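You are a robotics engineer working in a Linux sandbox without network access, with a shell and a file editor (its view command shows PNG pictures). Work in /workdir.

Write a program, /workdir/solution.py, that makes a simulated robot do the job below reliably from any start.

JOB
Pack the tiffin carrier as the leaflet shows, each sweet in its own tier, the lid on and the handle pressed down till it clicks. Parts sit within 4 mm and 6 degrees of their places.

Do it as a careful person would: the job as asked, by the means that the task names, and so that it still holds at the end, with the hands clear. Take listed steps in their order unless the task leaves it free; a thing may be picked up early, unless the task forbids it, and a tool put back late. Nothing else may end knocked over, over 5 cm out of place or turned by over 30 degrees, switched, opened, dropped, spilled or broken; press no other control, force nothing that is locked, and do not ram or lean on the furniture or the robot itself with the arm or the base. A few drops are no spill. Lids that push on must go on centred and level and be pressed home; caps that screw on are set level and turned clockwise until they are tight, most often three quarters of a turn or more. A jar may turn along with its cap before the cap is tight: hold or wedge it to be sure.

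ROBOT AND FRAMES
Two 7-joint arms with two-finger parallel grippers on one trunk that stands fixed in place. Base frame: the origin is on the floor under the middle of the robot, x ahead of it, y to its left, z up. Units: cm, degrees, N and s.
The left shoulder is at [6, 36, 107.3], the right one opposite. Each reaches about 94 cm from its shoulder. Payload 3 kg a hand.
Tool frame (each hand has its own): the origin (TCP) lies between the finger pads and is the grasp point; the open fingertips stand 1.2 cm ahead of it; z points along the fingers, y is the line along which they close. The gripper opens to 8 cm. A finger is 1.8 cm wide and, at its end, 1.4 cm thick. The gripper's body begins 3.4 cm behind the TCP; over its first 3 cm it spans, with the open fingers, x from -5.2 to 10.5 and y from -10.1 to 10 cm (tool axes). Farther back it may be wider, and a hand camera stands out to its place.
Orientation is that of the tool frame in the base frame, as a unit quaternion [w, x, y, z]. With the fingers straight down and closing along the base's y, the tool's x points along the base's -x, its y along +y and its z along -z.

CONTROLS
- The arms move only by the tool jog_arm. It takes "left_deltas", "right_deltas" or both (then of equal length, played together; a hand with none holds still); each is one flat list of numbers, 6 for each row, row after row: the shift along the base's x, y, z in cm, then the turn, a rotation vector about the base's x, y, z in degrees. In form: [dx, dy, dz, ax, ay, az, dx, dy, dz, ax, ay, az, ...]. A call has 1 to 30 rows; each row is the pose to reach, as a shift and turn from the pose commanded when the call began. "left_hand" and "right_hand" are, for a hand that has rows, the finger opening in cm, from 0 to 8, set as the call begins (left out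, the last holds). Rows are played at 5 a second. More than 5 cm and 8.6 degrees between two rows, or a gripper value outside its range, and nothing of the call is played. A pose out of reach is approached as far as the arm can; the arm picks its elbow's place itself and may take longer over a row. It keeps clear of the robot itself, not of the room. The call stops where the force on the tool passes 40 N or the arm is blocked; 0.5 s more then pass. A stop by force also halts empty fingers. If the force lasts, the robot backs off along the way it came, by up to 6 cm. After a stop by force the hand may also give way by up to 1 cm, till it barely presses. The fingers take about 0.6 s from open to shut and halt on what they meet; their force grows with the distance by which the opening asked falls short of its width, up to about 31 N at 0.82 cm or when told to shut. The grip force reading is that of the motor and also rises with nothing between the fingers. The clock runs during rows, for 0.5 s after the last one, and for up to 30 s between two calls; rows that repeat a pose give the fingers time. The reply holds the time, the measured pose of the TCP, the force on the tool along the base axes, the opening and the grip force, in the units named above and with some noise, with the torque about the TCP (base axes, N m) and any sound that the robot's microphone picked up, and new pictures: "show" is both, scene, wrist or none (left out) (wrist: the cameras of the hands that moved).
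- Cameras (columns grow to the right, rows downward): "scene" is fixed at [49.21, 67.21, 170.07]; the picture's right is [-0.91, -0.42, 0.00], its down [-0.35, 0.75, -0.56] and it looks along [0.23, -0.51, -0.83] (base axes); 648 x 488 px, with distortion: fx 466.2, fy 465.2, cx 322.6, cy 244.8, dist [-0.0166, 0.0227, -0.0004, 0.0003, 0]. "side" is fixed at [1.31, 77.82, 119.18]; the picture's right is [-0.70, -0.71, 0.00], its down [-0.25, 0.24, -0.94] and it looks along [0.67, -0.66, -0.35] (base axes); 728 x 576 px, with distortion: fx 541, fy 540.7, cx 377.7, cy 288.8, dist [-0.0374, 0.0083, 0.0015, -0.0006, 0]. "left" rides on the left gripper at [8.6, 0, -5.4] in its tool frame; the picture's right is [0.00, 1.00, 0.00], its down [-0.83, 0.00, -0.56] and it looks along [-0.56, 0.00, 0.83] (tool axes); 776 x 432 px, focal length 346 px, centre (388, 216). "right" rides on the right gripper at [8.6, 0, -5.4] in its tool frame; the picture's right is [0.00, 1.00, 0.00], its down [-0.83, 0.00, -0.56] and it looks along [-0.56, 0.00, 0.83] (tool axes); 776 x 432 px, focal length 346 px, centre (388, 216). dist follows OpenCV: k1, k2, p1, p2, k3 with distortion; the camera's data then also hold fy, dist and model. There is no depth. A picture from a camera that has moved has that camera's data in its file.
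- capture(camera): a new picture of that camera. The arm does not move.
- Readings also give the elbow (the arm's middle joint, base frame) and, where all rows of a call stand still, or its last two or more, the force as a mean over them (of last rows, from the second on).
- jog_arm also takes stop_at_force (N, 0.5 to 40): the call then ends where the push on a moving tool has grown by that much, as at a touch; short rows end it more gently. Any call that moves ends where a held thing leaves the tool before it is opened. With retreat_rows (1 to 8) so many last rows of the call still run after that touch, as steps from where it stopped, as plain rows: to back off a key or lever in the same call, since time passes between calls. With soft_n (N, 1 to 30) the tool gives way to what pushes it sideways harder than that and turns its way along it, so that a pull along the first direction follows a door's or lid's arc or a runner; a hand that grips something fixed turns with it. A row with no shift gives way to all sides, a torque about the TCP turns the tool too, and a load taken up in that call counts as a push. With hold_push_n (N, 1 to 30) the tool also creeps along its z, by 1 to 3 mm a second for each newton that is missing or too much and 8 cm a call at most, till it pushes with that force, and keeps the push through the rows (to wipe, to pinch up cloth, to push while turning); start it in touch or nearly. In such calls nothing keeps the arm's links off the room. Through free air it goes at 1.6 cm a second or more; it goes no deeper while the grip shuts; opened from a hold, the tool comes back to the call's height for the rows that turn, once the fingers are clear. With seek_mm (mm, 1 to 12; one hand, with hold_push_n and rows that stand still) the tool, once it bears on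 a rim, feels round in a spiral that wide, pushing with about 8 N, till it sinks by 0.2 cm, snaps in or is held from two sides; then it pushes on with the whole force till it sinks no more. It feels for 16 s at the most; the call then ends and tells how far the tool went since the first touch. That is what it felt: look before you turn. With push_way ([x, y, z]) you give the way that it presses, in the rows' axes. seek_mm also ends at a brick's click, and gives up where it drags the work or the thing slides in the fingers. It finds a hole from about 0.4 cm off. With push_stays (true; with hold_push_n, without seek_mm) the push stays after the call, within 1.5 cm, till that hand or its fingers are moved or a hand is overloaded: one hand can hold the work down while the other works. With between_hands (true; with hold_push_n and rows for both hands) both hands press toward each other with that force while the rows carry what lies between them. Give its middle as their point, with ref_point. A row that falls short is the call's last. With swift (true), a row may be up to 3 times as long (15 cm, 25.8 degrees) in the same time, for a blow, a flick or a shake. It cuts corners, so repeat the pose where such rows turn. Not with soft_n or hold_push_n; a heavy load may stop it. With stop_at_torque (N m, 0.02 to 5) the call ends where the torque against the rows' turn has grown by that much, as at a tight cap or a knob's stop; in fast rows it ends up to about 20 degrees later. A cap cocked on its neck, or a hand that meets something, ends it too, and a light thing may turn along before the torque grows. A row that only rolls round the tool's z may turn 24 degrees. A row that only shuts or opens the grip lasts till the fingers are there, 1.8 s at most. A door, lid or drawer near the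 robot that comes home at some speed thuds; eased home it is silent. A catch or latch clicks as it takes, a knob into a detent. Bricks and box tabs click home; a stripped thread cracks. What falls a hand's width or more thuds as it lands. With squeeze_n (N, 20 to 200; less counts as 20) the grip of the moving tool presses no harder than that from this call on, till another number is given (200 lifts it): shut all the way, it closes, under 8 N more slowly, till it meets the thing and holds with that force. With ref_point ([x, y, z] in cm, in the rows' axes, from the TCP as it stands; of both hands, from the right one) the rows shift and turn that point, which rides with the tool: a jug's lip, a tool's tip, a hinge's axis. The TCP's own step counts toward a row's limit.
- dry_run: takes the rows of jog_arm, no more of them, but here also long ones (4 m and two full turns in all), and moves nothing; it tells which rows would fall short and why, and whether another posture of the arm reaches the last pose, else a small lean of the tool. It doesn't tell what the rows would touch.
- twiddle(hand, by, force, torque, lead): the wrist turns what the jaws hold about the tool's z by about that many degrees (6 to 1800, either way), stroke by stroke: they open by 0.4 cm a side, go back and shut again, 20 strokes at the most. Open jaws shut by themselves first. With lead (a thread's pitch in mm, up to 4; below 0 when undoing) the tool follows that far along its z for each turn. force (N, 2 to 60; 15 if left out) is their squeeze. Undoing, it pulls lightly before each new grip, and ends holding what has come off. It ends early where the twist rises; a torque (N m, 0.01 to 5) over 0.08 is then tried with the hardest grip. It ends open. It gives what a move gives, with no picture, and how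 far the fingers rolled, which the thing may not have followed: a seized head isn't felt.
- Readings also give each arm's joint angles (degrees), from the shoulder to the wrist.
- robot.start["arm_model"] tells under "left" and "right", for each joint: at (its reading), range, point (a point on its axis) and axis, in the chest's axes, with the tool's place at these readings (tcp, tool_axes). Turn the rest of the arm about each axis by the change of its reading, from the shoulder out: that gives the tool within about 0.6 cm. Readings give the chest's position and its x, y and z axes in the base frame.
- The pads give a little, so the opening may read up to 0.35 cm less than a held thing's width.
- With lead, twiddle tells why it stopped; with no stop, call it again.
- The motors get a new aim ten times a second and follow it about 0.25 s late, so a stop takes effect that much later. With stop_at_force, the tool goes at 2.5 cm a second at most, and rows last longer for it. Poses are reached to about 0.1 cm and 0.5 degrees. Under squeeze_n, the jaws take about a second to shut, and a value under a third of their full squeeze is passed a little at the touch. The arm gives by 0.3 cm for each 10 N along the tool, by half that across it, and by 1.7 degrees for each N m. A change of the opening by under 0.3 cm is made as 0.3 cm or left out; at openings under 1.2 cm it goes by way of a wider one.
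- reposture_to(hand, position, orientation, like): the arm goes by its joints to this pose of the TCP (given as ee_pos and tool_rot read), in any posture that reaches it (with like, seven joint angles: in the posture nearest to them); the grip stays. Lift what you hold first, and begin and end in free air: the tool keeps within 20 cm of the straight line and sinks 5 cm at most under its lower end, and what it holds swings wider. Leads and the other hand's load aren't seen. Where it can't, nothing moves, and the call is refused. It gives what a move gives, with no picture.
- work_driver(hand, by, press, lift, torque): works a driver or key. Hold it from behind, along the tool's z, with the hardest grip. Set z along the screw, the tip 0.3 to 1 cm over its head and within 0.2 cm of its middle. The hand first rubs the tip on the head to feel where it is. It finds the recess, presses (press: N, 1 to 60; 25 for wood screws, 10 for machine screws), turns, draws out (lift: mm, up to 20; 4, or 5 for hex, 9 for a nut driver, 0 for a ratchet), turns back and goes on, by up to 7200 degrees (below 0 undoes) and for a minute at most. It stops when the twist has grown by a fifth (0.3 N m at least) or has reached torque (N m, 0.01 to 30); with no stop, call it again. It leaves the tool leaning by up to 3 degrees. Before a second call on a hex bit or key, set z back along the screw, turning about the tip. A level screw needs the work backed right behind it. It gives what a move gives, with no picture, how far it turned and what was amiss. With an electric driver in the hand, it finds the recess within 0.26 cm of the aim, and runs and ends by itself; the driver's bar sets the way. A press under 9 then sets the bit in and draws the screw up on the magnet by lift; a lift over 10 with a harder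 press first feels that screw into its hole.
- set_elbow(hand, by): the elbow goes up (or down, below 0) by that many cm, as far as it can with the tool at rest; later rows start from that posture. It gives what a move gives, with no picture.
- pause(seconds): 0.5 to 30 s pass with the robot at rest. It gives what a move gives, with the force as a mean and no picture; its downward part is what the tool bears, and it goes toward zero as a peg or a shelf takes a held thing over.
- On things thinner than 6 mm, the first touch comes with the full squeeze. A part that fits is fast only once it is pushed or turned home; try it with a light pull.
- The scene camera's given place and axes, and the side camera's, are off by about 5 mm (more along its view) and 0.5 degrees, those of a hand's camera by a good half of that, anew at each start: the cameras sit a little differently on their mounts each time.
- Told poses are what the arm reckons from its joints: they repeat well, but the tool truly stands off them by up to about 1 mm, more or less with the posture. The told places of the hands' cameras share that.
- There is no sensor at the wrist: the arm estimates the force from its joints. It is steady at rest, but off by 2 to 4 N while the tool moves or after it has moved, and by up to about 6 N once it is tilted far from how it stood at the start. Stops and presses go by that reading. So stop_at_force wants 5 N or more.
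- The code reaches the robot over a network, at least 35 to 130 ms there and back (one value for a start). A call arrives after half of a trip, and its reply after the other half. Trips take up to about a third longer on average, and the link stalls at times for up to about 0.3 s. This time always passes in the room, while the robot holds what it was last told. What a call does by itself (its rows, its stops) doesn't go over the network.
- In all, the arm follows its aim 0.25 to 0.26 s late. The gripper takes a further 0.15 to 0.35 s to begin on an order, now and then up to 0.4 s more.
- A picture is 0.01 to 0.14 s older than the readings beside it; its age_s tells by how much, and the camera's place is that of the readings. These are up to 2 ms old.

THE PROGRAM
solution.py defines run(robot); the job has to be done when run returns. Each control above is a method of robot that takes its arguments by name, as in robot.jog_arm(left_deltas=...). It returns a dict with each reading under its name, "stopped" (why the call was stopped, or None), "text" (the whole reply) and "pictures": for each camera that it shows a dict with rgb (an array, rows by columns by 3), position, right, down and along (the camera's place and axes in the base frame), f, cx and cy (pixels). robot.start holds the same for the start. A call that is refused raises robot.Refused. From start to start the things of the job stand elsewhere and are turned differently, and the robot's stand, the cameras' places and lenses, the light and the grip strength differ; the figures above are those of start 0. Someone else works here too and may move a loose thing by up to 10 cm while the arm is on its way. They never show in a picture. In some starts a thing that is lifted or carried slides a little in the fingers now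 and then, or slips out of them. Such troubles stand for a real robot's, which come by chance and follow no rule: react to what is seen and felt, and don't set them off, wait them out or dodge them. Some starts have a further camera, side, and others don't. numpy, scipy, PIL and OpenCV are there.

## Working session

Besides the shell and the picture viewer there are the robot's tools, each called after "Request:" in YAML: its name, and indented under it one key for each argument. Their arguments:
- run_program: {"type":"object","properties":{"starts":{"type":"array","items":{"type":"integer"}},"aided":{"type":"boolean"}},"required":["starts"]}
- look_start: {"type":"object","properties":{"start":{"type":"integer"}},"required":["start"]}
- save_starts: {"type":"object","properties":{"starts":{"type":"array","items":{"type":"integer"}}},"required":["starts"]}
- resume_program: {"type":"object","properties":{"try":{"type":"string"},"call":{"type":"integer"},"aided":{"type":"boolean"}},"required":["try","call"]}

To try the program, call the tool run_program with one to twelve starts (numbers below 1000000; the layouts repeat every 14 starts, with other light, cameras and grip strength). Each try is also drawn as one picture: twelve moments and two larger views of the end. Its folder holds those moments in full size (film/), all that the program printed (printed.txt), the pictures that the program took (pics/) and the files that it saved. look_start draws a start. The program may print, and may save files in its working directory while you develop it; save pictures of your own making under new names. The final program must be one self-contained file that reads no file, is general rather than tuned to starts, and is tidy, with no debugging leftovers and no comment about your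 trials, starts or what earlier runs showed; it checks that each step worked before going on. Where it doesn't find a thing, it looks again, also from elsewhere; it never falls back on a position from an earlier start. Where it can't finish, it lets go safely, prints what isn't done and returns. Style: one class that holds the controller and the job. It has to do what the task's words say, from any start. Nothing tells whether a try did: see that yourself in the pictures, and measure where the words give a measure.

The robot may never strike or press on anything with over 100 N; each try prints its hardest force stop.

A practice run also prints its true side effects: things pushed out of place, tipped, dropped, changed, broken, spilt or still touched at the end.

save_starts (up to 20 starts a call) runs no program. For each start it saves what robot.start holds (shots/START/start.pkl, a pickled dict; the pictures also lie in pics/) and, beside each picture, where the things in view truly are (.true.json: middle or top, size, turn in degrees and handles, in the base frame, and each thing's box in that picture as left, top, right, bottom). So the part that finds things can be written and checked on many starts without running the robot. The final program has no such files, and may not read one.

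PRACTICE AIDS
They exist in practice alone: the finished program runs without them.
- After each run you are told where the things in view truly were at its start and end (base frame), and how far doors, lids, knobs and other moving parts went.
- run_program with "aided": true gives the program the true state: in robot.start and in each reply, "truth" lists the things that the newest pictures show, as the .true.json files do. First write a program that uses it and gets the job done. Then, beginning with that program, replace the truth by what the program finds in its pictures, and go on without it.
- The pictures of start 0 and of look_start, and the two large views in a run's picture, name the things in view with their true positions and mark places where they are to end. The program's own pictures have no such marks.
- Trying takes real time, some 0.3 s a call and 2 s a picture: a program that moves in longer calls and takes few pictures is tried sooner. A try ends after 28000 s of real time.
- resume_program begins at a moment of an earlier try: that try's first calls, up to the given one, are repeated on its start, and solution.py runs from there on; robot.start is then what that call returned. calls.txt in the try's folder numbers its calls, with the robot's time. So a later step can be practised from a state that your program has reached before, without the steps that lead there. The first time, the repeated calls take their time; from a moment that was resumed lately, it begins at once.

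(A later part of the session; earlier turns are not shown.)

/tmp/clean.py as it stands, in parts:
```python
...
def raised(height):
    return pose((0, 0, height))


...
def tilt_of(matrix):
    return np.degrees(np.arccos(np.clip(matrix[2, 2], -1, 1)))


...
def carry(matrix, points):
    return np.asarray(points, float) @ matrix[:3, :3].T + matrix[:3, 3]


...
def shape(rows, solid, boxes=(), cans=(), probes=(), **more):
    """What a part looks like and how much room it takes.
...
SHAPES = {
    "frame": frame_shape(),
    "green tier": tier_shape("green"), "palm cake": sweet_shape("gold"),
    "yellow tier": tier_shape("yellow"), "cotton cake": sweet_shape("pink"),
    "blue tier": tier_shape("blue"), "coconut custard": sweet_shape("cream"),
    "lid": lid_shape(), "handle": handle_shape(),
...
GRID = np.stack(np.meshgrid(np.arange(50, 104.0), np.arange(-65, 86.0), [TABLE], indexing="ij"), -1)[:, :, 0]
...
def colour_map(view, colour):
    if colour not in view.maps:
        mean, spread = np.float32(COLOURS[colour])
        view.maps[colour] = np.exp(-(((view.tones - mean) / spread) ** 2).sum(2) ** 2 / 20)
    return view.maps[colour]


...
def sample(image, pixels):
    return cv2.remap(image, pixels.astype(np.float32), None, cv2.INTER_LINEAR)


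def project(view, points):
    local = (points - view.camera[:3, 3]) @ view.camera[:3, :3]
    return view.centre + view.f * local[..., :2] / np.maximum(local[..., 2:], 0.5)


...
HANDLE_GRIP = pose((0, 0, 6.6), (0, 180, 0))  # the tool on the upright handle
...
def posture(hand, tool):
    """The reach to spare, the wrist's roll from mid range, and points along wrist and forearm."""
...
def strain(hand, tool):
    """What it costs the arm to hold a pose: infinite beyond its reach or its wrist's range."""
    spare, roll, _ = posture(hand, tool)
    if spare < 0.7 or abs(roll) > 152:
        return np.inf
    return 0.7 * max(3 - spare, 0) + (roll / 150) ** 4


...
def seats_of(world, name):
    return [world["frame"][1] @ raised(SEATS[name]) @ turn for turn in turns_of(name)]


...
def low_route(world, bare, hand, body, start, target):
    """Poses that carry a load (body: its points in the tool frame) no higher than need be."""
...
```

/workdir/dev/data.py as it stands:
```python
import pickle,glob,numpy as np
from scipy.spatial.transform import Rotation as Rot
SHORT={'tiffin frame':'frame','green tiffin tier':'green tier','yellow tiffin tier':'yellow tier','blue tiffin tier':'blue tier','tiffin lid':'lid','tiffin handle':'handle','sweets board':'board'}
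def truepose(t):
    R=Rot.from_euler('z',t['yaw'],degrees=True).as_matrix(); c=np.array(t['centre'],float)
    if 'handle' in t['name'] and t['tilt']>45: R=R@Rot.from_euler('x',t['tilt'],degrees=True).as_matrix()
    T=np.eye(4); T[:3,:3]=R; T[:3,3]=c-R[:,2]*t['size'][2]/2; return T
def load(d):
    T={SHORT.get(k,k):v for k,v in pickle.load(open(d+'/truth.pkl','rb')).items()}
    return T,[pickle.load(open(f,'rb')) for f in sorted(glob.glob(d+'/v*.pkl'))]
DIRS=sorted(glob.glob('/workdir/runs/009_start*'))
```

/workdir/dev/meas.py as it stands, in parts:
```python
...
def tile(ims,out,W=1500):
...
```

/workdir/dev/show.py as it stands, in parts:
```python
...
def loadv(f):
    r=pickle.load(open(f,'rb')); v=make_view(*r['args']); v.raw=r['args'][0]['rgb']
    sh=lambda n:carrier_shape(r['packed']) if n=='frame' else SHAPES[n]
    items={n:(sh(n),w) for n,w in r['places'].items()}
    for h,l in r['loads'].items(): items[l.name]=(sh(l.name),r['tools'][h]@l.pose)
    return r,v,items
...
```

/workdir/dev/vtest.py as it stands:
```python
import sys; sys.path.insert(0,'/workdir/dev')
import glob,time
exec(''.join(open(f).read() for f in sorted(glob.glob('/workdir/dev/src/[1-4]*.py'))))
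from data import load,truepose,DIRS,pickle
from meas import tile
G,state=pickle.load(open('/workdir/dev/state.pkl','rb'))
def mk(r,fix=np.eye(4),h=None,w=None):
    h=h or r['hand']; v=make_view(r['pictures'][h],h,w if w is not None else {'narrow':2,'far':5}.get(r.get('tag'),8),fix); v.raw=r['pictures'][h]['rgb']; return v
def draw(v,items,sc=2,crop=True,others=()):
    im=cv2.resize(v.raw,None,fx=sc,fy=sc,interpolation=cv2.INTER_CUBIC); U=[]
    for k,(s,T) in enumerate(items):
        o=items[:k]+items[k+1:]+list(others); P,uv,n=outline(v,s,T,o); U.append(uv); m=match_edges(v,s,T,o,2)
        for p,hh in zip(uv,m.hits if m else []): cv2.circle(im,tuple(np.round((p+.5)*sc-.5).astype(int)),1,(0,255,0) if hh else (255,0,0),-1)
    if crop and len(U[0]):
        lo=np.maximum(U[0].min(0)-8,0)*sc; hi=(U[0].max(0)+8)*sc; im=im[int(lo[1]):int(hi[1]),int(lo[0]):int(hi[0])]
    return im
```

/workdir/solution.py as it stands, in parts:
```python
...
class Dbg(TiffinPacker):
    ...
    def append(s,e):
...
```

```bash
cd /workdir/runs && grep -A48 'PICK c209' 016_start6/log.txt | cut -c1-170; grep -B12 -A3 'row 1 steps' 016_start5/log.txt | cut -c1-170; grep -A16 'PICK.* lid' 016_start2/log.txt | cut -c1-170 | head -24; ls 016_start6 | head -20; sed -n 215,232p 016_start6/calls.txt | cut -c1-200
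```

```text
PICK c209 coconut custard left cost 0.9 lean 0 yaw 337.5 slant 0 from [66.13  3.92 71.93] to [66.01 64.95 82.52]
  obs c213 coconut custard err[-0.03  0.06 -0.02] yaw0.0 tilt0.5/0  
  obs c215 coconut custard err[-0.06  0.01  0.02] yaw0.0 tilt0.1/0  
   c219 t326 l [66.08, 3.93, 74.81] F [0.6, -0.7, -0.7] w None 6.59 0.0  
   c220 t328 l [66.06, 3.94, 74.76] F [0.8, -1.0, -0.7] w 5.2 5.21 0.0  
   c221 t329 l [66.06, 3.94, 74.77] F [0.8, -1.0, -0.7] w 4.85 4.83 1.1  
   c222 t330 l [66.06, 3.94, 74.77] F [0.8, -1.0, -0.6] w 4.5 4.29 2.9  
  load c224 coconut custard sup 0.42/0.42 n50 d [0.   0.   0.01] [-0.   0.3  0. ] err[-0.07  0.06  2.42] yaw0.0 tilt0.4/0
   c225 t333 l [66.03, 3.96, 77.28] F [0.0, -0.6, -1.2] w 5.4 5.42 0.1  
TROUBLE c225 the coconut custard slipped out of the fingers
PICK c230 coconut custard left cost 0.8 lean 0 yaw 307.5 slant 0 from [66.08  4.04 72.08] to [66.05 65.07 82.52]
  obs c234 coconut custard err[0.   0.06 0.05] yaw0.0 tilt0.3/0  
  obs c236 coconut custard err[-0.    0.05  0.01] yaw0.0 tilt0.1/0  
   c239 t352 l [66.06, 3.94, 74.79] F [-0.1, 0.4, -0.5] w None 6.59 0.1  
   c240 t353 l [66.07, 3.95, 74.8] F [-0.1, 0.4, -0.6] w 5.2 5.21 0.0  
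   c241 t354 l [66.06, 3.95, 74.8] F [-0.3, 0.3, -0.6] w 4.85 4.83 1.5  
   c242 t355 l [66.07, 3.95, 74.82] F [-0.3, 0.3, -0.4] w 4.5 4.31 3.7  
  load c244 coconut custard sup 0.36/0.36 n50 d [ 0.   -0.    0.13] [0.  0.2 0. ] err[-0.07  0.04  2.38] yaw0.0 tilt0.3/0
   c245 t358 l [66.04, 3.94, 77.36] F [2.0, -0.7, -1.4] w 5.4 5.4 0.0  
TROUBLE c245 the coconut custard slipped out of the fingers
PICK c250 coconut custard left cost 0.8 lean 0 yaw 322.5 slant 0 from [66.09  3.97 72.07] to [66.02 64.92 82.52]
  obs c254 coconut custard err[-0.01  0.02  0.06] yaw0.0 tilt0.3/0  
  obs c256 coconut custard err[0.   0.02 0.03] yaw0.0 tilt0.0/0  
   c258 t378 l [66.1, 3.95, 74.91] F [1.3, 0.1, -0.3] w None 6.59 0.1  
   c259 t378 l [66.1, 3.95, 74.9] F [1.1, 0.3, -0.8] w 5.2 5.21 0.1  
   c260 t380 l [66.09, 3.95, 74.9] F [1.1, 0.4, -1.0] w 4.85 4.83 0.5  
   c261 t381 l [66.1, 3.95, 74.92] F [1.2, 0.3, -0.5] w 4.5 4.31 4.3  
  load c263 coconut custard sup 0.71/0.71 n45 d [-0.01 -0.   -0.04] [-0.   0.5 -0. ] err[-0.08  0.05  0.  ] yaw0.0 tilt0.5/0
  conveyed c263-265 8s
  load c267 coconut custard sup 0.78/0.78 n45 d [-0.   -0.    0.09] [-0.   0.1  0. ] err[-0.02  0.05  0.03] yaw0.0 tilt0.6/0
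  obs c267 frame err[-0.1   0.03  0.05] yaw-0.0 tilt0.0/0  
  load c273 coconut custard sup 0.69/0.69 n45 d [-0.01  0.   -0.05] [ 0.   0.2 -0. ] err[-0.07  0.07  0.02] yaw0.0 tilt1.1/0
  obs c273 frame err[-0.07  0.04  0.05] yaw-0.1 tilt0.0/0  
   c278 t402 l [66.05, 64.92, 85.42] F [0.7, -0.9, -1.8] w None 4.31 4.7  
  lowered [ 0.02 -0.03  0.  ]
   c279 t403 l [66.04, 64.94, 85.42] F [1.2, -0.1, -2.4] w 5.4 5.42 0.1  
   c281 t406 l [66.0, 64.94, 99.97] F [0.2, 0.6, -0.3] w 8.0 8.0 0.1  
  obs c282 coconut custard err[-0.05  0.02  0.08] yaw0.0 tilt0.1/0  
  SEAT c282 coconut custard [ 0.05 -0.01  0.  ] 0.0 err[-0.05  0.01  0.07] yaw0.0 tilt0.0/0 true [ 0.   0.  10.5]
PICK c286 lid left cost 0.0 lean 0 yaw 337.5 slant 0 from [73.89 48.82 72.12] to [66.11 64.88 86.55]
  obs c290 lid err[-0.02  0.08  0.01] yaw0.0 tilt0.2/0  
  obs c292 lid err[-0.02  0.06 -0.02] yaw0.0 tilt0.1/0  
   c294 t422 l [73.9, 49.0, 75.29] F [1.4, -1.3, -0.4] w None 4.5 0.1  
   c295 t424 l [73.9, 49.04, 75.3] F [1.4, -1.3, -0.5] w 0.0 2.09 44.2  
  load c297 lid sup 0.98/0.95 n61 d [-0.05  0.04 -0.04] [-0.3  0.3  0. ] err[-0.02  0.04 -0.04] yaw0.0 tilt0.3/0
  conveyed c297-298 4s
  load c300 lid sup 0.97/0.93 n61 d [ 0.02 -0.01  0.06] [ 0.2 -0.   0. ] err[-0.01  0.01 -0.05] yaw0.0 tilt0.3/0
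  obs c300 frame err[-0.11  0.04  0.05] yaw-0.4 tilt0.0/0  
  load c306 lid sup 0.93/0.93 n61 d [ 0.   -0.01 -0.  ] [ 0.  -0.1  0. ] err[-0.02  0.02 -0.  ] yaw0.0 tilt0.6/1
  obs c390 handle err[-0.16  0.06 -0.09] yaw-0.7 tilt97.9/98  
  obs c392 handle err[-0.19  0.03 -0.12] yaw-0.6 tilt98.3/98  
   c394 t546 r [75.11, -35.58, 74.2] F [0.5, -0.1, 0.3] w None 4.0 0.1  
   c395 t547 r [75.11, -35.58, 74.19] F [0.3, 0.5, 1.0] w 0.0 1.3 37.1  
  load c397 handle sup 0.76/0.83 n59 d [-0.06  0.1   0.05] [-0.3 -0.1  0.2] err[-0.2   0.05 -0.15] yaw-0.6 tilt98.3/98
  conveyed c397-398 4s
  load c399 handle sup 0.83/0.80 n59 d [0.04 0.05 0.04] [ 0.  -0.1  0.2] err[-0.16  0.11 -0.04] yaw-0.4 tilt40.9/41
  load c403 handle sup 0.75/0.88 n58 d [ 0.08  0.01 -0.06] [-0.   0.5 -0.4] err[-0.19  0.04 -0.06] yaw-0.1 tilt41.4/41
   c405 t564 l [72.94, -7.81, 84.89] F [0.4, 1.2, 1.1] w None 4.5 0.1  
   c406 t565 l [72.95, -7.81, 84.89] F [0.4, 0.5, 0.8] w 0.0 1.7 37.4  
   c407 t566 r [66.46, -11.82, 81.23] F [-0.7, 2.3, 0.5] w 4.0 4.0 0.1  
   c412 t579 l [85.75, 37.26, 82.48] F [-0.9, 0.8, 0.8] w None 1.7 37.1  
TROUBLE c412 row 1 steps farther than a row can; nothing moved
  conveyed c414-415 4s
   c416 t586 l [78.07, 36.05, 78.53] F [-1.2, 1.5, 1.6] w None 1.7 37.0 stopped in row 7 (left hand): the force on th 
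  lowered [ 0.07  0.05 -0.07]
PICK c268 lid left cost 0.4 lean 0 yaw 337.5 slant 0 from [63.68 63.54 72.12] to [82.61 25.24 86.55]
  obs c272 lid err[-0.07  0.28 -0.04] yaw0.0 tilt0.2/0  
  obs c274 lid err[-0.02  0.27 -0.1 ] yaw0.0 tilt0.2/0  
   c277 t359 l [63.67, 63.58, 75.24] F [3.3, -0.2, 0.2] w None 4.49 0.1  
   c278 t360 l [63.67, 63.58, 75.18] F [3.0, -0.5, 0.7] w 0.0 2.08 39.9  
  load c280 lid sup 0.70/0.88 n64 d [-0.04  0.23 -0.07] [-0.1  0.2  0. ] err[ 0.02  0.27 -0.09] yaw0.0 tilt0.5/0
   c281 t364 l [74.86, 42.0, 81.44] F [2.2, -0.4, -1.4] w None 0.0 30.8 stopped in row 13 (left hand): the held thing 
TROUBLE c281 the lid slipped out of the fingers
PICK c286 lid left cost 0.4 lean 0 yaw 322.5 slant 0 from [74.35 44.29 72.18] to [82.6  25.23 86.55]
  obs c290 lid err[ 0.08  0.22 -0.02] yaw0.0 tilt0.3/0  
  obs c292 lid err[ 0.12  0.2  -0.1 ] yaw0.0 tilt0.1/0  
   c294 t380 l [74.5, 44.28, 75.22] F [3.0, -0.5, 0.0] w None 4.5 0.0  
   c295 t382 l [74.48, 44.27, 75.18] F [2.9, 0.3, 1.1] w 0.0 2.09 40.0  
  load c297 lid sup 0.77/0.85 n62 d [ 0.15  0.07 -0.1 ] [-1.1 -0.2 -0. ] err[-0.15  0.22 -0.01] yaw0.0 tilt1.2/0
  conveyed c297-298 4s
  load c300 lid sup 0.91/0.85 n65 d [-0.15  0.1   0.05] [0.6 0.2 0.1] err[ 0.18  0.18 -0.15] yaw0.0 tilt0.3/1
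  obs c300 frame err[0.2  0.39 0.05] yaw-0.6 tilt0.0/0  
  load c305 lid sup 0.86/0.88 n65 d [-0.03  0.04 -0.  ] [0.6 0.1 0. ] err[ 0.19  0.18 -0.17] yaw0.0 tilt0.8/1
  obs c305 frame err[0.23 0.36 0.05] yaw-0.8 tilt0.0/0  
   c308 t395 l [82.64, 25.2, 89.66] F [1.8, -0.2, 1.3] w None 2.09 40.1 stopped in row 9 (left hand): the force on th 
  lowered [ 0.01  0.03 -0.19]
   c309 t396 l [82.64, 25.2, 89.66] F [2.1, -0.2, 1.1] w 4.0 3.99 0.2  
   c311 t398 l [82.63, 25.21, 99.99] F [1.9, -0.7, 0.4] w 8.0 8.0 0.0  
  obs c312 lid err[ 0.09  0.25 -0.07] yaw0.0 tilt0.2/0  
calls.txt
film
film.png
log.txt
pics
printed.txt
solution.py
v002.pkl
v004.pkl
v006.pkl
v008.pkl
v011.pkl
v014.pkl
v016.pkl
v018.pkl
v021.pkl
v023.pkl
v028.pkl
v035.pkl
v038.pkl
215 321.7 s capture
216 322.6 s jog_arm
217 323.4 s jog_arm
218 324.3 s jog_arm
219 326.5 s jog_arm
220 327.7 s jog_arm
221 329.0 s jog_arm
222 330.1 s jog_arm
223 331.4 s jog_arm
224 331.5 s capture
225 332.8 s jog_arm
226 334.4 s jog_arm
227 336.6 s jog_arm
228 336.8 s capture
229 339.6 s jog_arm
230 339.7 s capture
231 343.0 s jog_arm
232 345.3 s jog_arm
```

```bash
cd /workdir/dev && cat show.py slides.py; ls; cat ../runs/015_start3/printed.txt | head -60
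```

```text
from vtest import *
def loadv(f):
    r=pickle.load(open(f,'rb')); v=make_view(*r['args']); v.raw=r['args'][0]['rgb']
    sh=lambda n:carrier_shape(r['packed']) if n=='frame' else SHAPES[n]
    items={n:(sh(n),w) for n,w in r['places'].items()}
    for h,l in r['loads'].items(): items[l.name]=(sh(l.name),r['tools'][h]@l.pose)
    return r,v,items
if __name__=='__main__':
    ims=[]
    for a in sys.argv[2:]:
        f=glob.glob('/workdir/runs/%s*/v%03d.pkl'%(sys.argv[1],int(a)))[0]; r,v,items=loadv(f)
        ims.append(cv2.putText(draw(v,list(items.values()),1 if len(sys.argv)>4 else 2,False).copy(),a,(4,16),0,.6,(255,255,0),2))
    tile(ims,'/tmp/m.png',1560)
from show import *
np.set_printoptions(precision=2,suppress=True)
for d in sorted(glob.glob('/workdir/runs/%s_*'%sys.argv[1])):
    last={}
    for f in sorted(glob.glob(d+'/v*.pkl')):
        r=pickle.load(open(f,'rb'))
        for h in SIDES:
            l=r['loads'].get(h)
            if not l: last.pop(h,None); continue
            t=r['truth'].get(l.name)
            if not t or r['args'][1]!=h: continue
            T=r['tools'][h]; p=carry(inv(T),t['centre']); cur=(l.name,p,t['tilt'],(t['yaw']-heading(T[:,0]))%360,f[-7:-4])
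            if h in last and last[h][0]==l.name:
                o=last[h]; dy=(cur[3]-o[3]+180)%360-180
                if norm(p-o[1])>0.22 or (l.name!='handle' and (abs(cur[2]-o[2])>2.5 or abs(dy)>2.5)): print(d[-8:],l.name,o[4],cur[4],'d',p-o[1],'tilt',o[2],cur[2],'dyaw %.1f'%dy)
            last[h]=cur
base.py
bundle.py
data.py
fitpink.py
meas.py
mk.sh
mont.py
show.py
slides.py
src
state.pkl
t1.py
t2.py
t3.py
t4.py
t5.py
vis.py
vtest.py
4.9 4.90/0.6 4.90/0.4 | 4.90/0.4 4.90/0.6 | 4.93/0.6 4.93/0.6 | 4.93/0.1 4.93/0.8 | 4.93/0.2 4.93/0.0 | 4.93/0.2 4.93/0.4 | 4.93/0.1 4.93/0.0
4.8 4.64/0.7 4.64/1.3 | 4.64/1.3 4.64/1.4 | 4.64/0.9 4.64/1.6 | 4.64/1.6 4.64/1.9 | 4.64/1.7 4.64/1.8 | 4.64/1.8 4.64/1.1 | 4.61/1.1 4.90/0.0
4.7 4.74/0.5 4.74/0.4 | 4.67/0.1 4.70/0.8 | 4.74/0.9 4.74/1.0 | 4.74/0.9 4.74/0.9 | 4.54/1.5 4.54/1.3 | 4.54/1.9 4.54/1.7 | 4.54/1.3 4.54/1.9
4.6 4.48/2.9* 4.48/1.6 | 4.61/1.2 4.61/0.5 | 4.35/3.9* 4.67/1.4 | 4.48/2.2* 4.48/2.1 | 4.61/1.1* 4.61/1.1 | 4.64/1.4 4.64/1.3 | 4.48/2.7* 4.48/2.3
4.5 4.51/2.2 4.51/1.5 | 4.48/2.1* 4.48/1.5 | 4.51/1.4 4.51/1.6 | 4.48/2.3* 4.48/2.7 | 4.51/2.1 4.51/1.7 | 4.48/1.9* 4.48/1.9 | 4.51/1.8 4.54/1.6
```

```bash
cd /workdir/runs && cat 014_start3/printed.txt | cut -c1-220 | head -40; tail -32 014_start3/solution.py; tail -25 015_start3/solution.py
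```

```text
one 4.35/3.0 4.48/1.4 | 4.35/1.7* 4.35/1.7 | 4.48/0.8 4.48/0.9 | 4.22/4.4 4.51/1.8 | 4.45/1.0* 4.45/1.4
steps 4.83/0.1 4.48/1.4 4.48/1.0 | 4.77/0.1 4.19/3.2 4.51/1.5 | 4.80/0.0 4.45/1.2* 4.45/1.3 | 4.83/0.1 4.48/1.6 4.45/1.5 | 4.77/0.1 4.19/3.8* 4.51/1.8
two 5.18/0.1 3.78/12.4* 4.48/1.3 | 5.15/0.1 4.45/0.1 4.48/1.3 | 5.18/0.0 4.29/3.1 4.29/2.3 | 5.18/0.1 4.32/1.8* 4.32/2.0 | 5.22/0.0 4.45/0.7* 4.45/0.9
deep 4.35/1.9 4.19/3.2 4.19/2.9 | 4.51/0.6 4.19/3.0* 4.19/2.7 | 4.51/1.1 4.19/3.0* 4.19/3.0 | 4.51/0.6 4.19/0.1* 4.22/1.6 | 4.54/0.0 3.97/4.3* 4.29/0.9
five0 4.42/0.9 4.42/0.2 | 4.45/0.6 4.45/0.8 | 4.45/0.6 4.45/0.3 | 4.45/0.6 4.45/0.4 | 4.48/0.1 4.48/0.4
five 4.48/0.1 4.48/0.4 | 4.48/0.0 4.48/0.1 | 4.48/0.0 4.48/0.0 | 4.48/0.1 4.48/0.1 | 4.48/0.0 4.48/0.1
def run(robot):
    def g(w,n=1,eps=0.0):
        r=robot.jog_arm(left_deltas=[0,0,0,eps,0,0]*n,left_hand=w)
        return '%.2f/%.1f%s'%(r['left_width'],r['left_gripper_force'],'*' if r['stopped'] else '')
    def p():
        r=robot.pause(seconds=0.5); return '%.2f/%.1f'%(r['left_width'],r['left_gripper_force'])
    for name,steps,n,eps in (('one',[4.45],1,0),('steps',[5.2,4.8,4.45],1,0),('two',[5.2,4.45],1,0),('deep',[5.2,4.8,4.5,4.2],1,0),('five0',[4.45],5,0),('five',[4.45],5,1e-14)):
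        out=[]
        for k in range(5):
            out.append(' '.join([g(w,n,eps) for w in steps][-2:]+[p()])); g(6.6)
        print(name,' | '.join(out))
def run(robot):
    def g(w,n=1,eps=0.0,**k):
        r=robot.jog_arm(left_deltas=[0,0,eps,0,0,0]*n,left_hand=w,**k)
        return '%.2f/%.1f%s'%(r['left_width'],r['left_gripper_force'],'*' if r['stopped'] else '')
    def p():
        r=robot.pause(seconds=0.5); return '%.2f/%.1f'%(r['left_width'],r['left_gripper_force'])
    for w in (4.9,4.8,4.7,4.6,4.5):
        out=[]
        for k in range(7):
            g(5.6); g(w+0.35)
            out.append(' '.join([g(w,1,0.02*(-1)**k),p()]))
        print(w,' | '.join(out))
    g(6.6)
```

```bash
cd /workdir/dev && cat vtest.py | head -30; cat t5.py; python3 show.py 016_start5 346 335 && cp /tmp/m.png /tmp/m1.png
```

```text
import sys; sys.path.insert(0,'/workdir/dev')
import glob,time
exec(''.join(open(f).read() for f in sorted(glob.glob('/workdir/dev/src/[1-4]*.py'))))
from data import load,truepose,DIRS,pickle
from meas import tile
G,state=pickle.load(open('/workdir/dev/state.pkl','rb'))
def mk(r,fix=np.eye(4),h=None,w=None):
    h=h or r['hand']; v=make_view(r['pictures'][h],h,w if w is not None else {'narrow':2,'far':5}.get(r.get('tag'),8),fix); v.raw=r['pictures'][h]['rgb']; return v
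def draw(v,items,sc=2,crop=True,others=()):
    im=cv2.resize(v.raw,None,fx=sc,fy=sc,interpolation=cv2.INTER_CUBIC); U=[]
    for k,(s,T) in enumerate(items):
        o=items[:k]+items[k+1:]+list(others); P,uv,n=outline(v,s,T,o); U.append(uv); m=match_edges(v,s,T,o,2)
        for p,hh in zip(uv,m.hits if m else []): cv2.circle(im,tuple(np.round((p+.5)*sc-.5).astype(int)),1,(0,255,0) if hh else (255,0,0),-1)
    if crop and len(U[0]):
        lo=np.maximum(U[0].min(0)-8,0)*sc; hi=(U[0].max(0)+8)*sc; im=im[int(lo[1]):int(hi[1]),int(lo[0]):int(hi[0])]
    return im
from vtest import *
import json
from data import SHORT
def layout(i):
    T={}
    for f in glob.glob(f'/workdir/shots/{i}/pics/*.true.json'):
        j=json.load(open(f))
        for t in (j if isinstance(j,list) else j.get('things',j)): T[SHORT.get(t['name'],t['name'])]=t
    B=truepose(T['board']); q=abs(carry(inv(B),GRID))
    bare=~((q[...,0]<11.5)&(q[...,1]<4.7))&(GRID[...,0]>54.5)&(GRID[...,0]<97)&(GRID[...,1]>-50)&(GRID[...,1]<75)
    return {n:(SHAPES[n],truepose(T[n])) for n in ORDER},bare
ROUTES=[]
def chk(W,n,p,bare,k):
    T=grasp_pose(n,W[n][1]); w={m:x for m,x in W.items() if m!=n}; hand=p.hand
    body=carry(inv(p.grip.held),W[n][0].solid); a=raised(2.5)@T@p.grip.held
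    legs=[(hand,body,a,raised(20-SEATS[n] if p.goal[2,3]>72.2 and n!='handle' else 0 if tilt_of(p.goal)>10 and tilt_of(p.goal)<90 else 2.5)@p.goal@p.grip.held)]
    if 10<tilt_of(p.goal)<90:
        seat=min(seats_of(W,n),key=lambda s:strain('left',s@HANDLE_GRIP))
        legs.append(('left',carry(inv(HANDLE_GRIP),W[n][0].solid),p.goal@HANDLE_GRIP,raised(4.2)@seat@HANDLE_GRIP))
    o=''
    for hand,body,a,b in legs:
        t=time.time(); R=low_route(w,bare,hand,body,a,b); t=time.time()-t
        sp=np.array([posture(hand,x)[:2] for x in R]); hs=np.array([carry(x,body)[:,2].min()-72 for x in R])
        ROUTES.append((n,w,np.array([carry(x,body.mean(0)) for x in R]),hs))
        o+='[%d/%d%s%s]'%((hs>5).sum(),len(R),' SP%.1f'%sp[:,0].min() if sp[:,0].min()<0 else '',' ROLL%d'%abs(sp[:,1]).max() if abs(sp[:,1]).max()>160 else '')
    return o
def sim(W,bare):
    out=[]; t=time.time()
    p=plan_site(W,1,bare)
    if p: out.append(chk(W,'frame',p,bare,0)); W['frame']=(W['frame'][0],p.goal); out.append('F%s(%d,%d,%d)l%d'%(p.hand[0],*p.goal[:2,3],heading(p.goal[:,0])%180,p.grip.lean))
    else: out.append('Fstay')
    t1=time.time()-t
    for k,n in enumerate(ORDER):
        if not k: continue
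        W['frame']=(carrier_shape(k),W['frame'][1]); s=n[:3]+' '
        for tries in range(3):
            p=plan_packing(W,n)
            if p: s+='%s%.0f%s'%(p.hand[0],p.cost,'l%d'%p.grip.lean if p.grip.lean else '')+chk(W,n,p,bare,k)+(str(p.goal[:3,3]) if n=='handle' else ''); break
            p=plan_staging(W,n,bare)
            if not p: s+='FAIL'; break
            s+=chk(W,n,p,bare,k); W[n]=(W[n][0],p.goal); s+='S%s(%d,%d)>'%(p.hand[0],*p.goal[:2,3])
        else: s+='LOOP'
        out.append(s); del W[n]
    return ' '.join(out)+' %.0f/%.0fs'%(t1,time.time()-t)
if __name__=='__main__':
  for i in range(int(sys.argv[1]),14,2): print(i,sim(*layout(i)),flush=True)
  pickle.dump(ROUTES,open('/tmp/routes%s.pkl'%sys.argv[1],'wb'))
```

View /workdir/runs/016_start5/film.png

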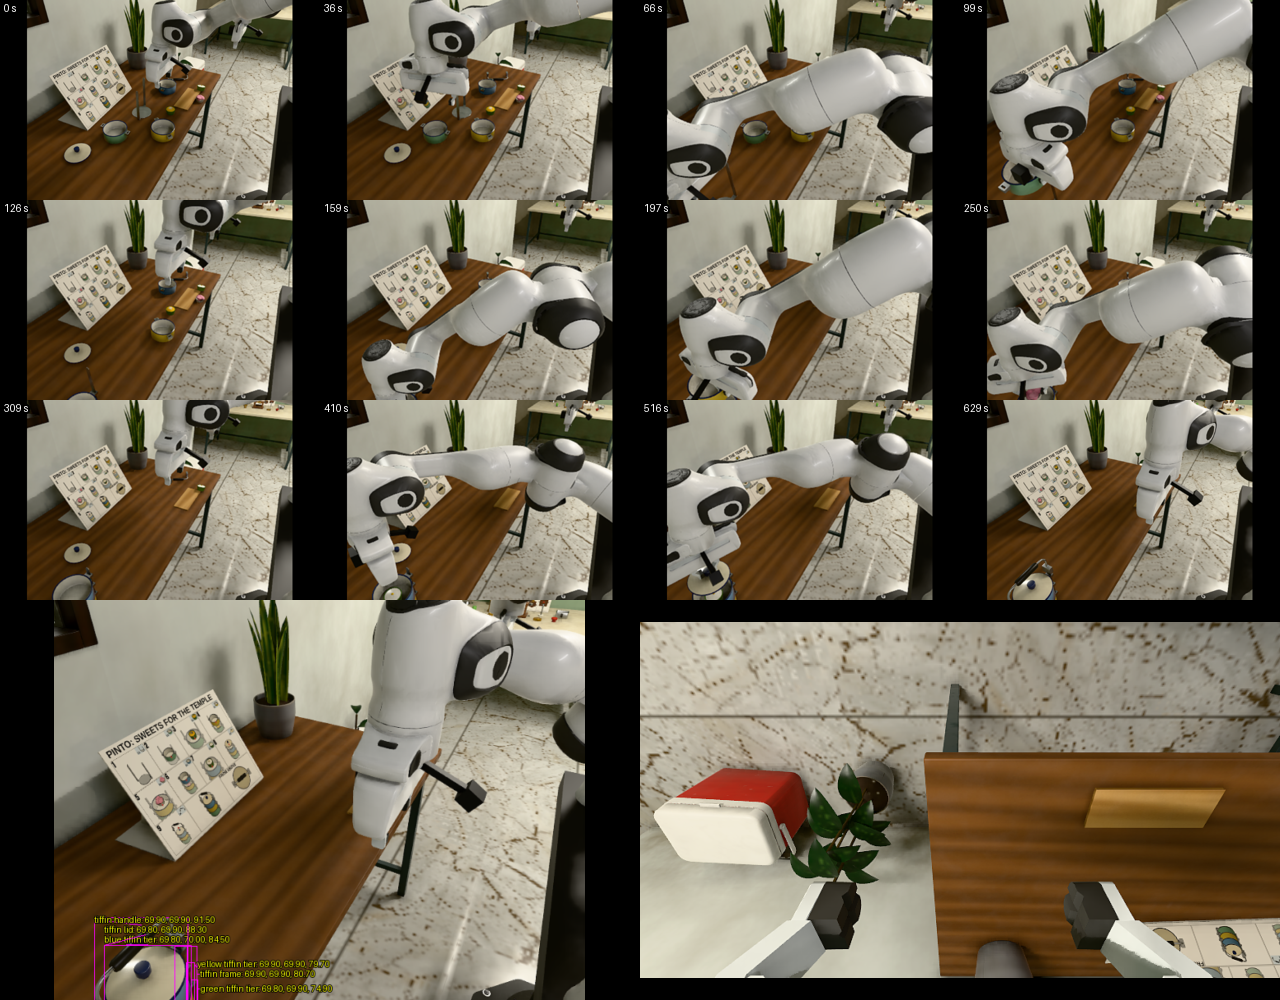

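View /tmp/m1.png

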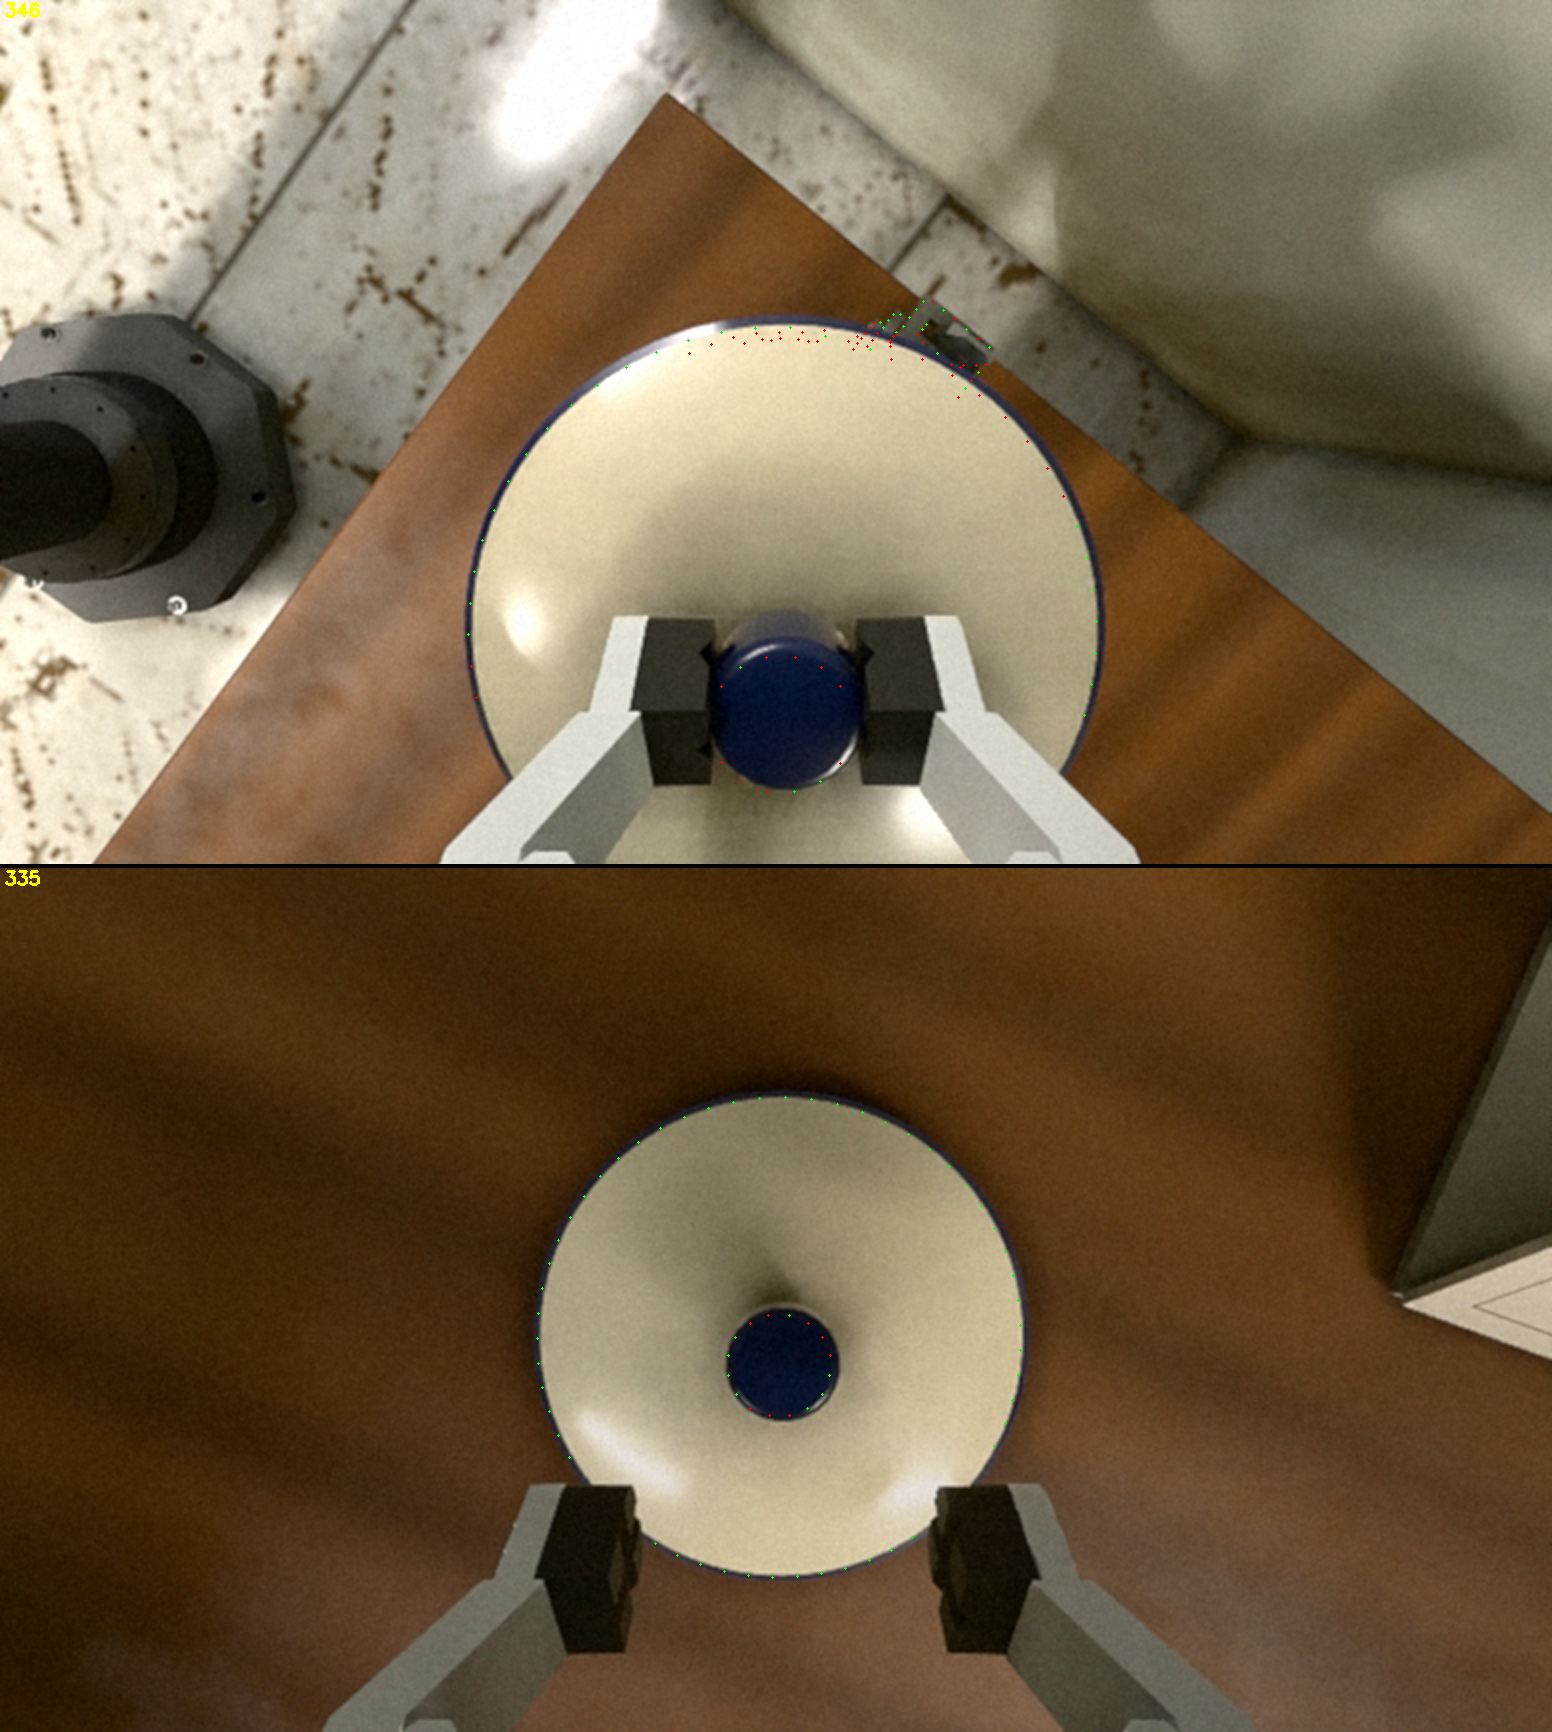

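```bash
cd /workdir/dev && cat > t6.py <<'EOF'
from show import *
ims=[]
for d in sorted(glob.glob('/workdir/runs/%s_*'%sys.argv[1])):
    fs=sorted(glob.glob(d+'/v*.pkl')); bare=np.zeros(GRID.shape[:2],bool); batch=[]; out=[]
    def flush():
        global bare
        wood,board=(np.array([sample(colour_map(v,c),project(v,GRID)) for v in batch]) for c in ('wood','board'))
        bare=(bare|(wood.max(0)>0.3))&(board.sum(0)<=0.6*np.maximum(wood,board).sum(0)+0.05); out.append(bare.copy())
    for f in fs:
        r=pickle.load(open(f,'rb'))
        if r['tools'][r['args'][1]][2,3]>105.5 and r['args'][2]>7.5: batch.append(loadv(f)[1])
        elif batch: flush(); batch=[]
    ims+= [cv2.resize(np.dstack([np.uint8(b[::-1,::-1])*200]*3),None,fx=3,fy=3,interpolation=0) for b in (out[0],out[len(out)//2],out[-1])]
tile([cv2.copyMakeBorder(i,3,3,3,3,0,value=(255,0,0)) for i in ims],'/tmp/m.png',1390)
EOF
OMP_NUM_THREADS=1 python3 t6.py 016
```

```text
(no output)
```

View /tmp/m.png

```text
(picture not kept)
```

```bash
cd /workdir/dev
cat > t7.py <<'EOF'
from show import *
np.set_printoptions(precision=1,suppress=True,linewidth=200)
r,v,items=loadv('/workdir/runs/016_start5/v403.pkl')
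print(r['places'].keys(), r['tools']['left'][:3,3])
W={'frame':items['frame']}
bare=(GRID[...,0]>54.5)&(GRID[...,1]<78)
start=items['handle'][1]@HANDLE_GRIP
seat=min(seats_of(W,'handle'),key=lambda s:strain('left',s@HANDLE_GRIP))
body=carry(inv(HANDLE_GRIP),SHAPES['handle'].solid)
R=low_route(W,bare,'left',body,start,raised(4.2)@seat@HANDLE_GRIP)
for x in R[::3]: print(x[:3,3],np.array(posture('left',x)[:2]),round(tilt_of(x)))
EOF
python3 t7.py; sed -n 405,416p ../runs/016_start5/calls.txt; grep -n -A12 'c407' ../runs/016_start5/log.txt | cut -c1-150
```

```text
dict_keys(['frame']) [73.   0.1 94.1]
[72.9 -7.7 85. ] [   6.3 -133.7] 139
[74.3 -3.1 80.7] [   6.1 -131.8] 141
[76.4  3.8 81.3] [   6.5 -125.3] 145
[78.1 10.9 81.8] [   6.6 -119. ] 148
[79.5 18.  82.2] [   6.3 -112.9] 152
[81.  25.1 82.4] [   5.4 -106.7] 155
[82.4 32.2 82.5] [   3.9 -100.6] 159
[84.1 39.2 82.4] [  1.9 -94.3] 162
[85.9 46.2 82.3] [ -0.8 -87.1] 166
[83.5 51.6 83.5] [  0.7 -84.9] 169
[81.8 54.8 89. ] [  1.6 -82.7] 171
[80.1 58.  95. ] [  2.1 -80.4] 172
[77.7 60.7 99. ] [  3.  -78.4] 174
[73.  66.2 99.2] [  5.6 -75. ] 178
[69.9 69.9 98.6] [  7.2 -72.7] 180
405 563.9 s jog_arm
406 565.0 s jog_arm
407 566.4 s jog_arm
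408 567.4 s jog_arm
409 568.6 s jog_arm
410 572.9 s jog_arm
411 577.7 s jog_arm
412 579.0 s jog_arm
413 579.8 s jog_arm
414 580.7 s jog_arm
415 584.2 s jog_arm
416 586.4 s jog_arm
203:   c407 t566 r [66.46, -11.82, 81.23] F [-0.7, 2.3, 0.5] w 4.0 4.0 0.1  
204-   c412 t579 l [85.75, 37.26, 82.48] F [-0.9, 0.8, 0.8] w None 1.7 37.1  
205-TROUBLE c412 row 1 steps farther than a row can; nothing moved
206-  conveyed c414-415 4s
207-   c416 t586 l [78.07, 36.05, 78.53] F [-1.2, 1.5, 1.6] w None 1.7 37.0 stopped in row 7 (left hand): the force on th 
208-  lowered [ 0.07  0.05 -0.07]
209-   c417 t587 l [77.96, 36.0, 78.49] F [0.4, -0.4, 1.6] w 3.7 3.7 0.0  
210-PICK c423 handle left cost 0.1 lean 0 yaw 0 slant 0 from [77.92 36.02 72.08] to [69.98 69.9  87.8 ]
211-  obs c427 handle err[ 0.06 -0.08  0.08] yaw-0.1 tilt1.1/0  
212-  obs c429 handle err[ 0.08 -0.07  0.16] yaw-0.1 tilt0.9/0  
213-   c432 t606 l [78.1, 36.02, 78.69] F [-0.3, 0.1, 1.5] w None 4.5 0.1  
214-   c433 t607 l [78.1, 36.05, 78.67] F [-0.3, 0.2, 1.6] w 0.0 1.7 36.9  
215-  load c435 handle sup 0.70/0.78 n55 d [ 0.5   0.04 -0.21] [ 0.5 -7.2  0.3] err[0.02 0.07 0.21] yaw-0.3 tilt6.5/1
```

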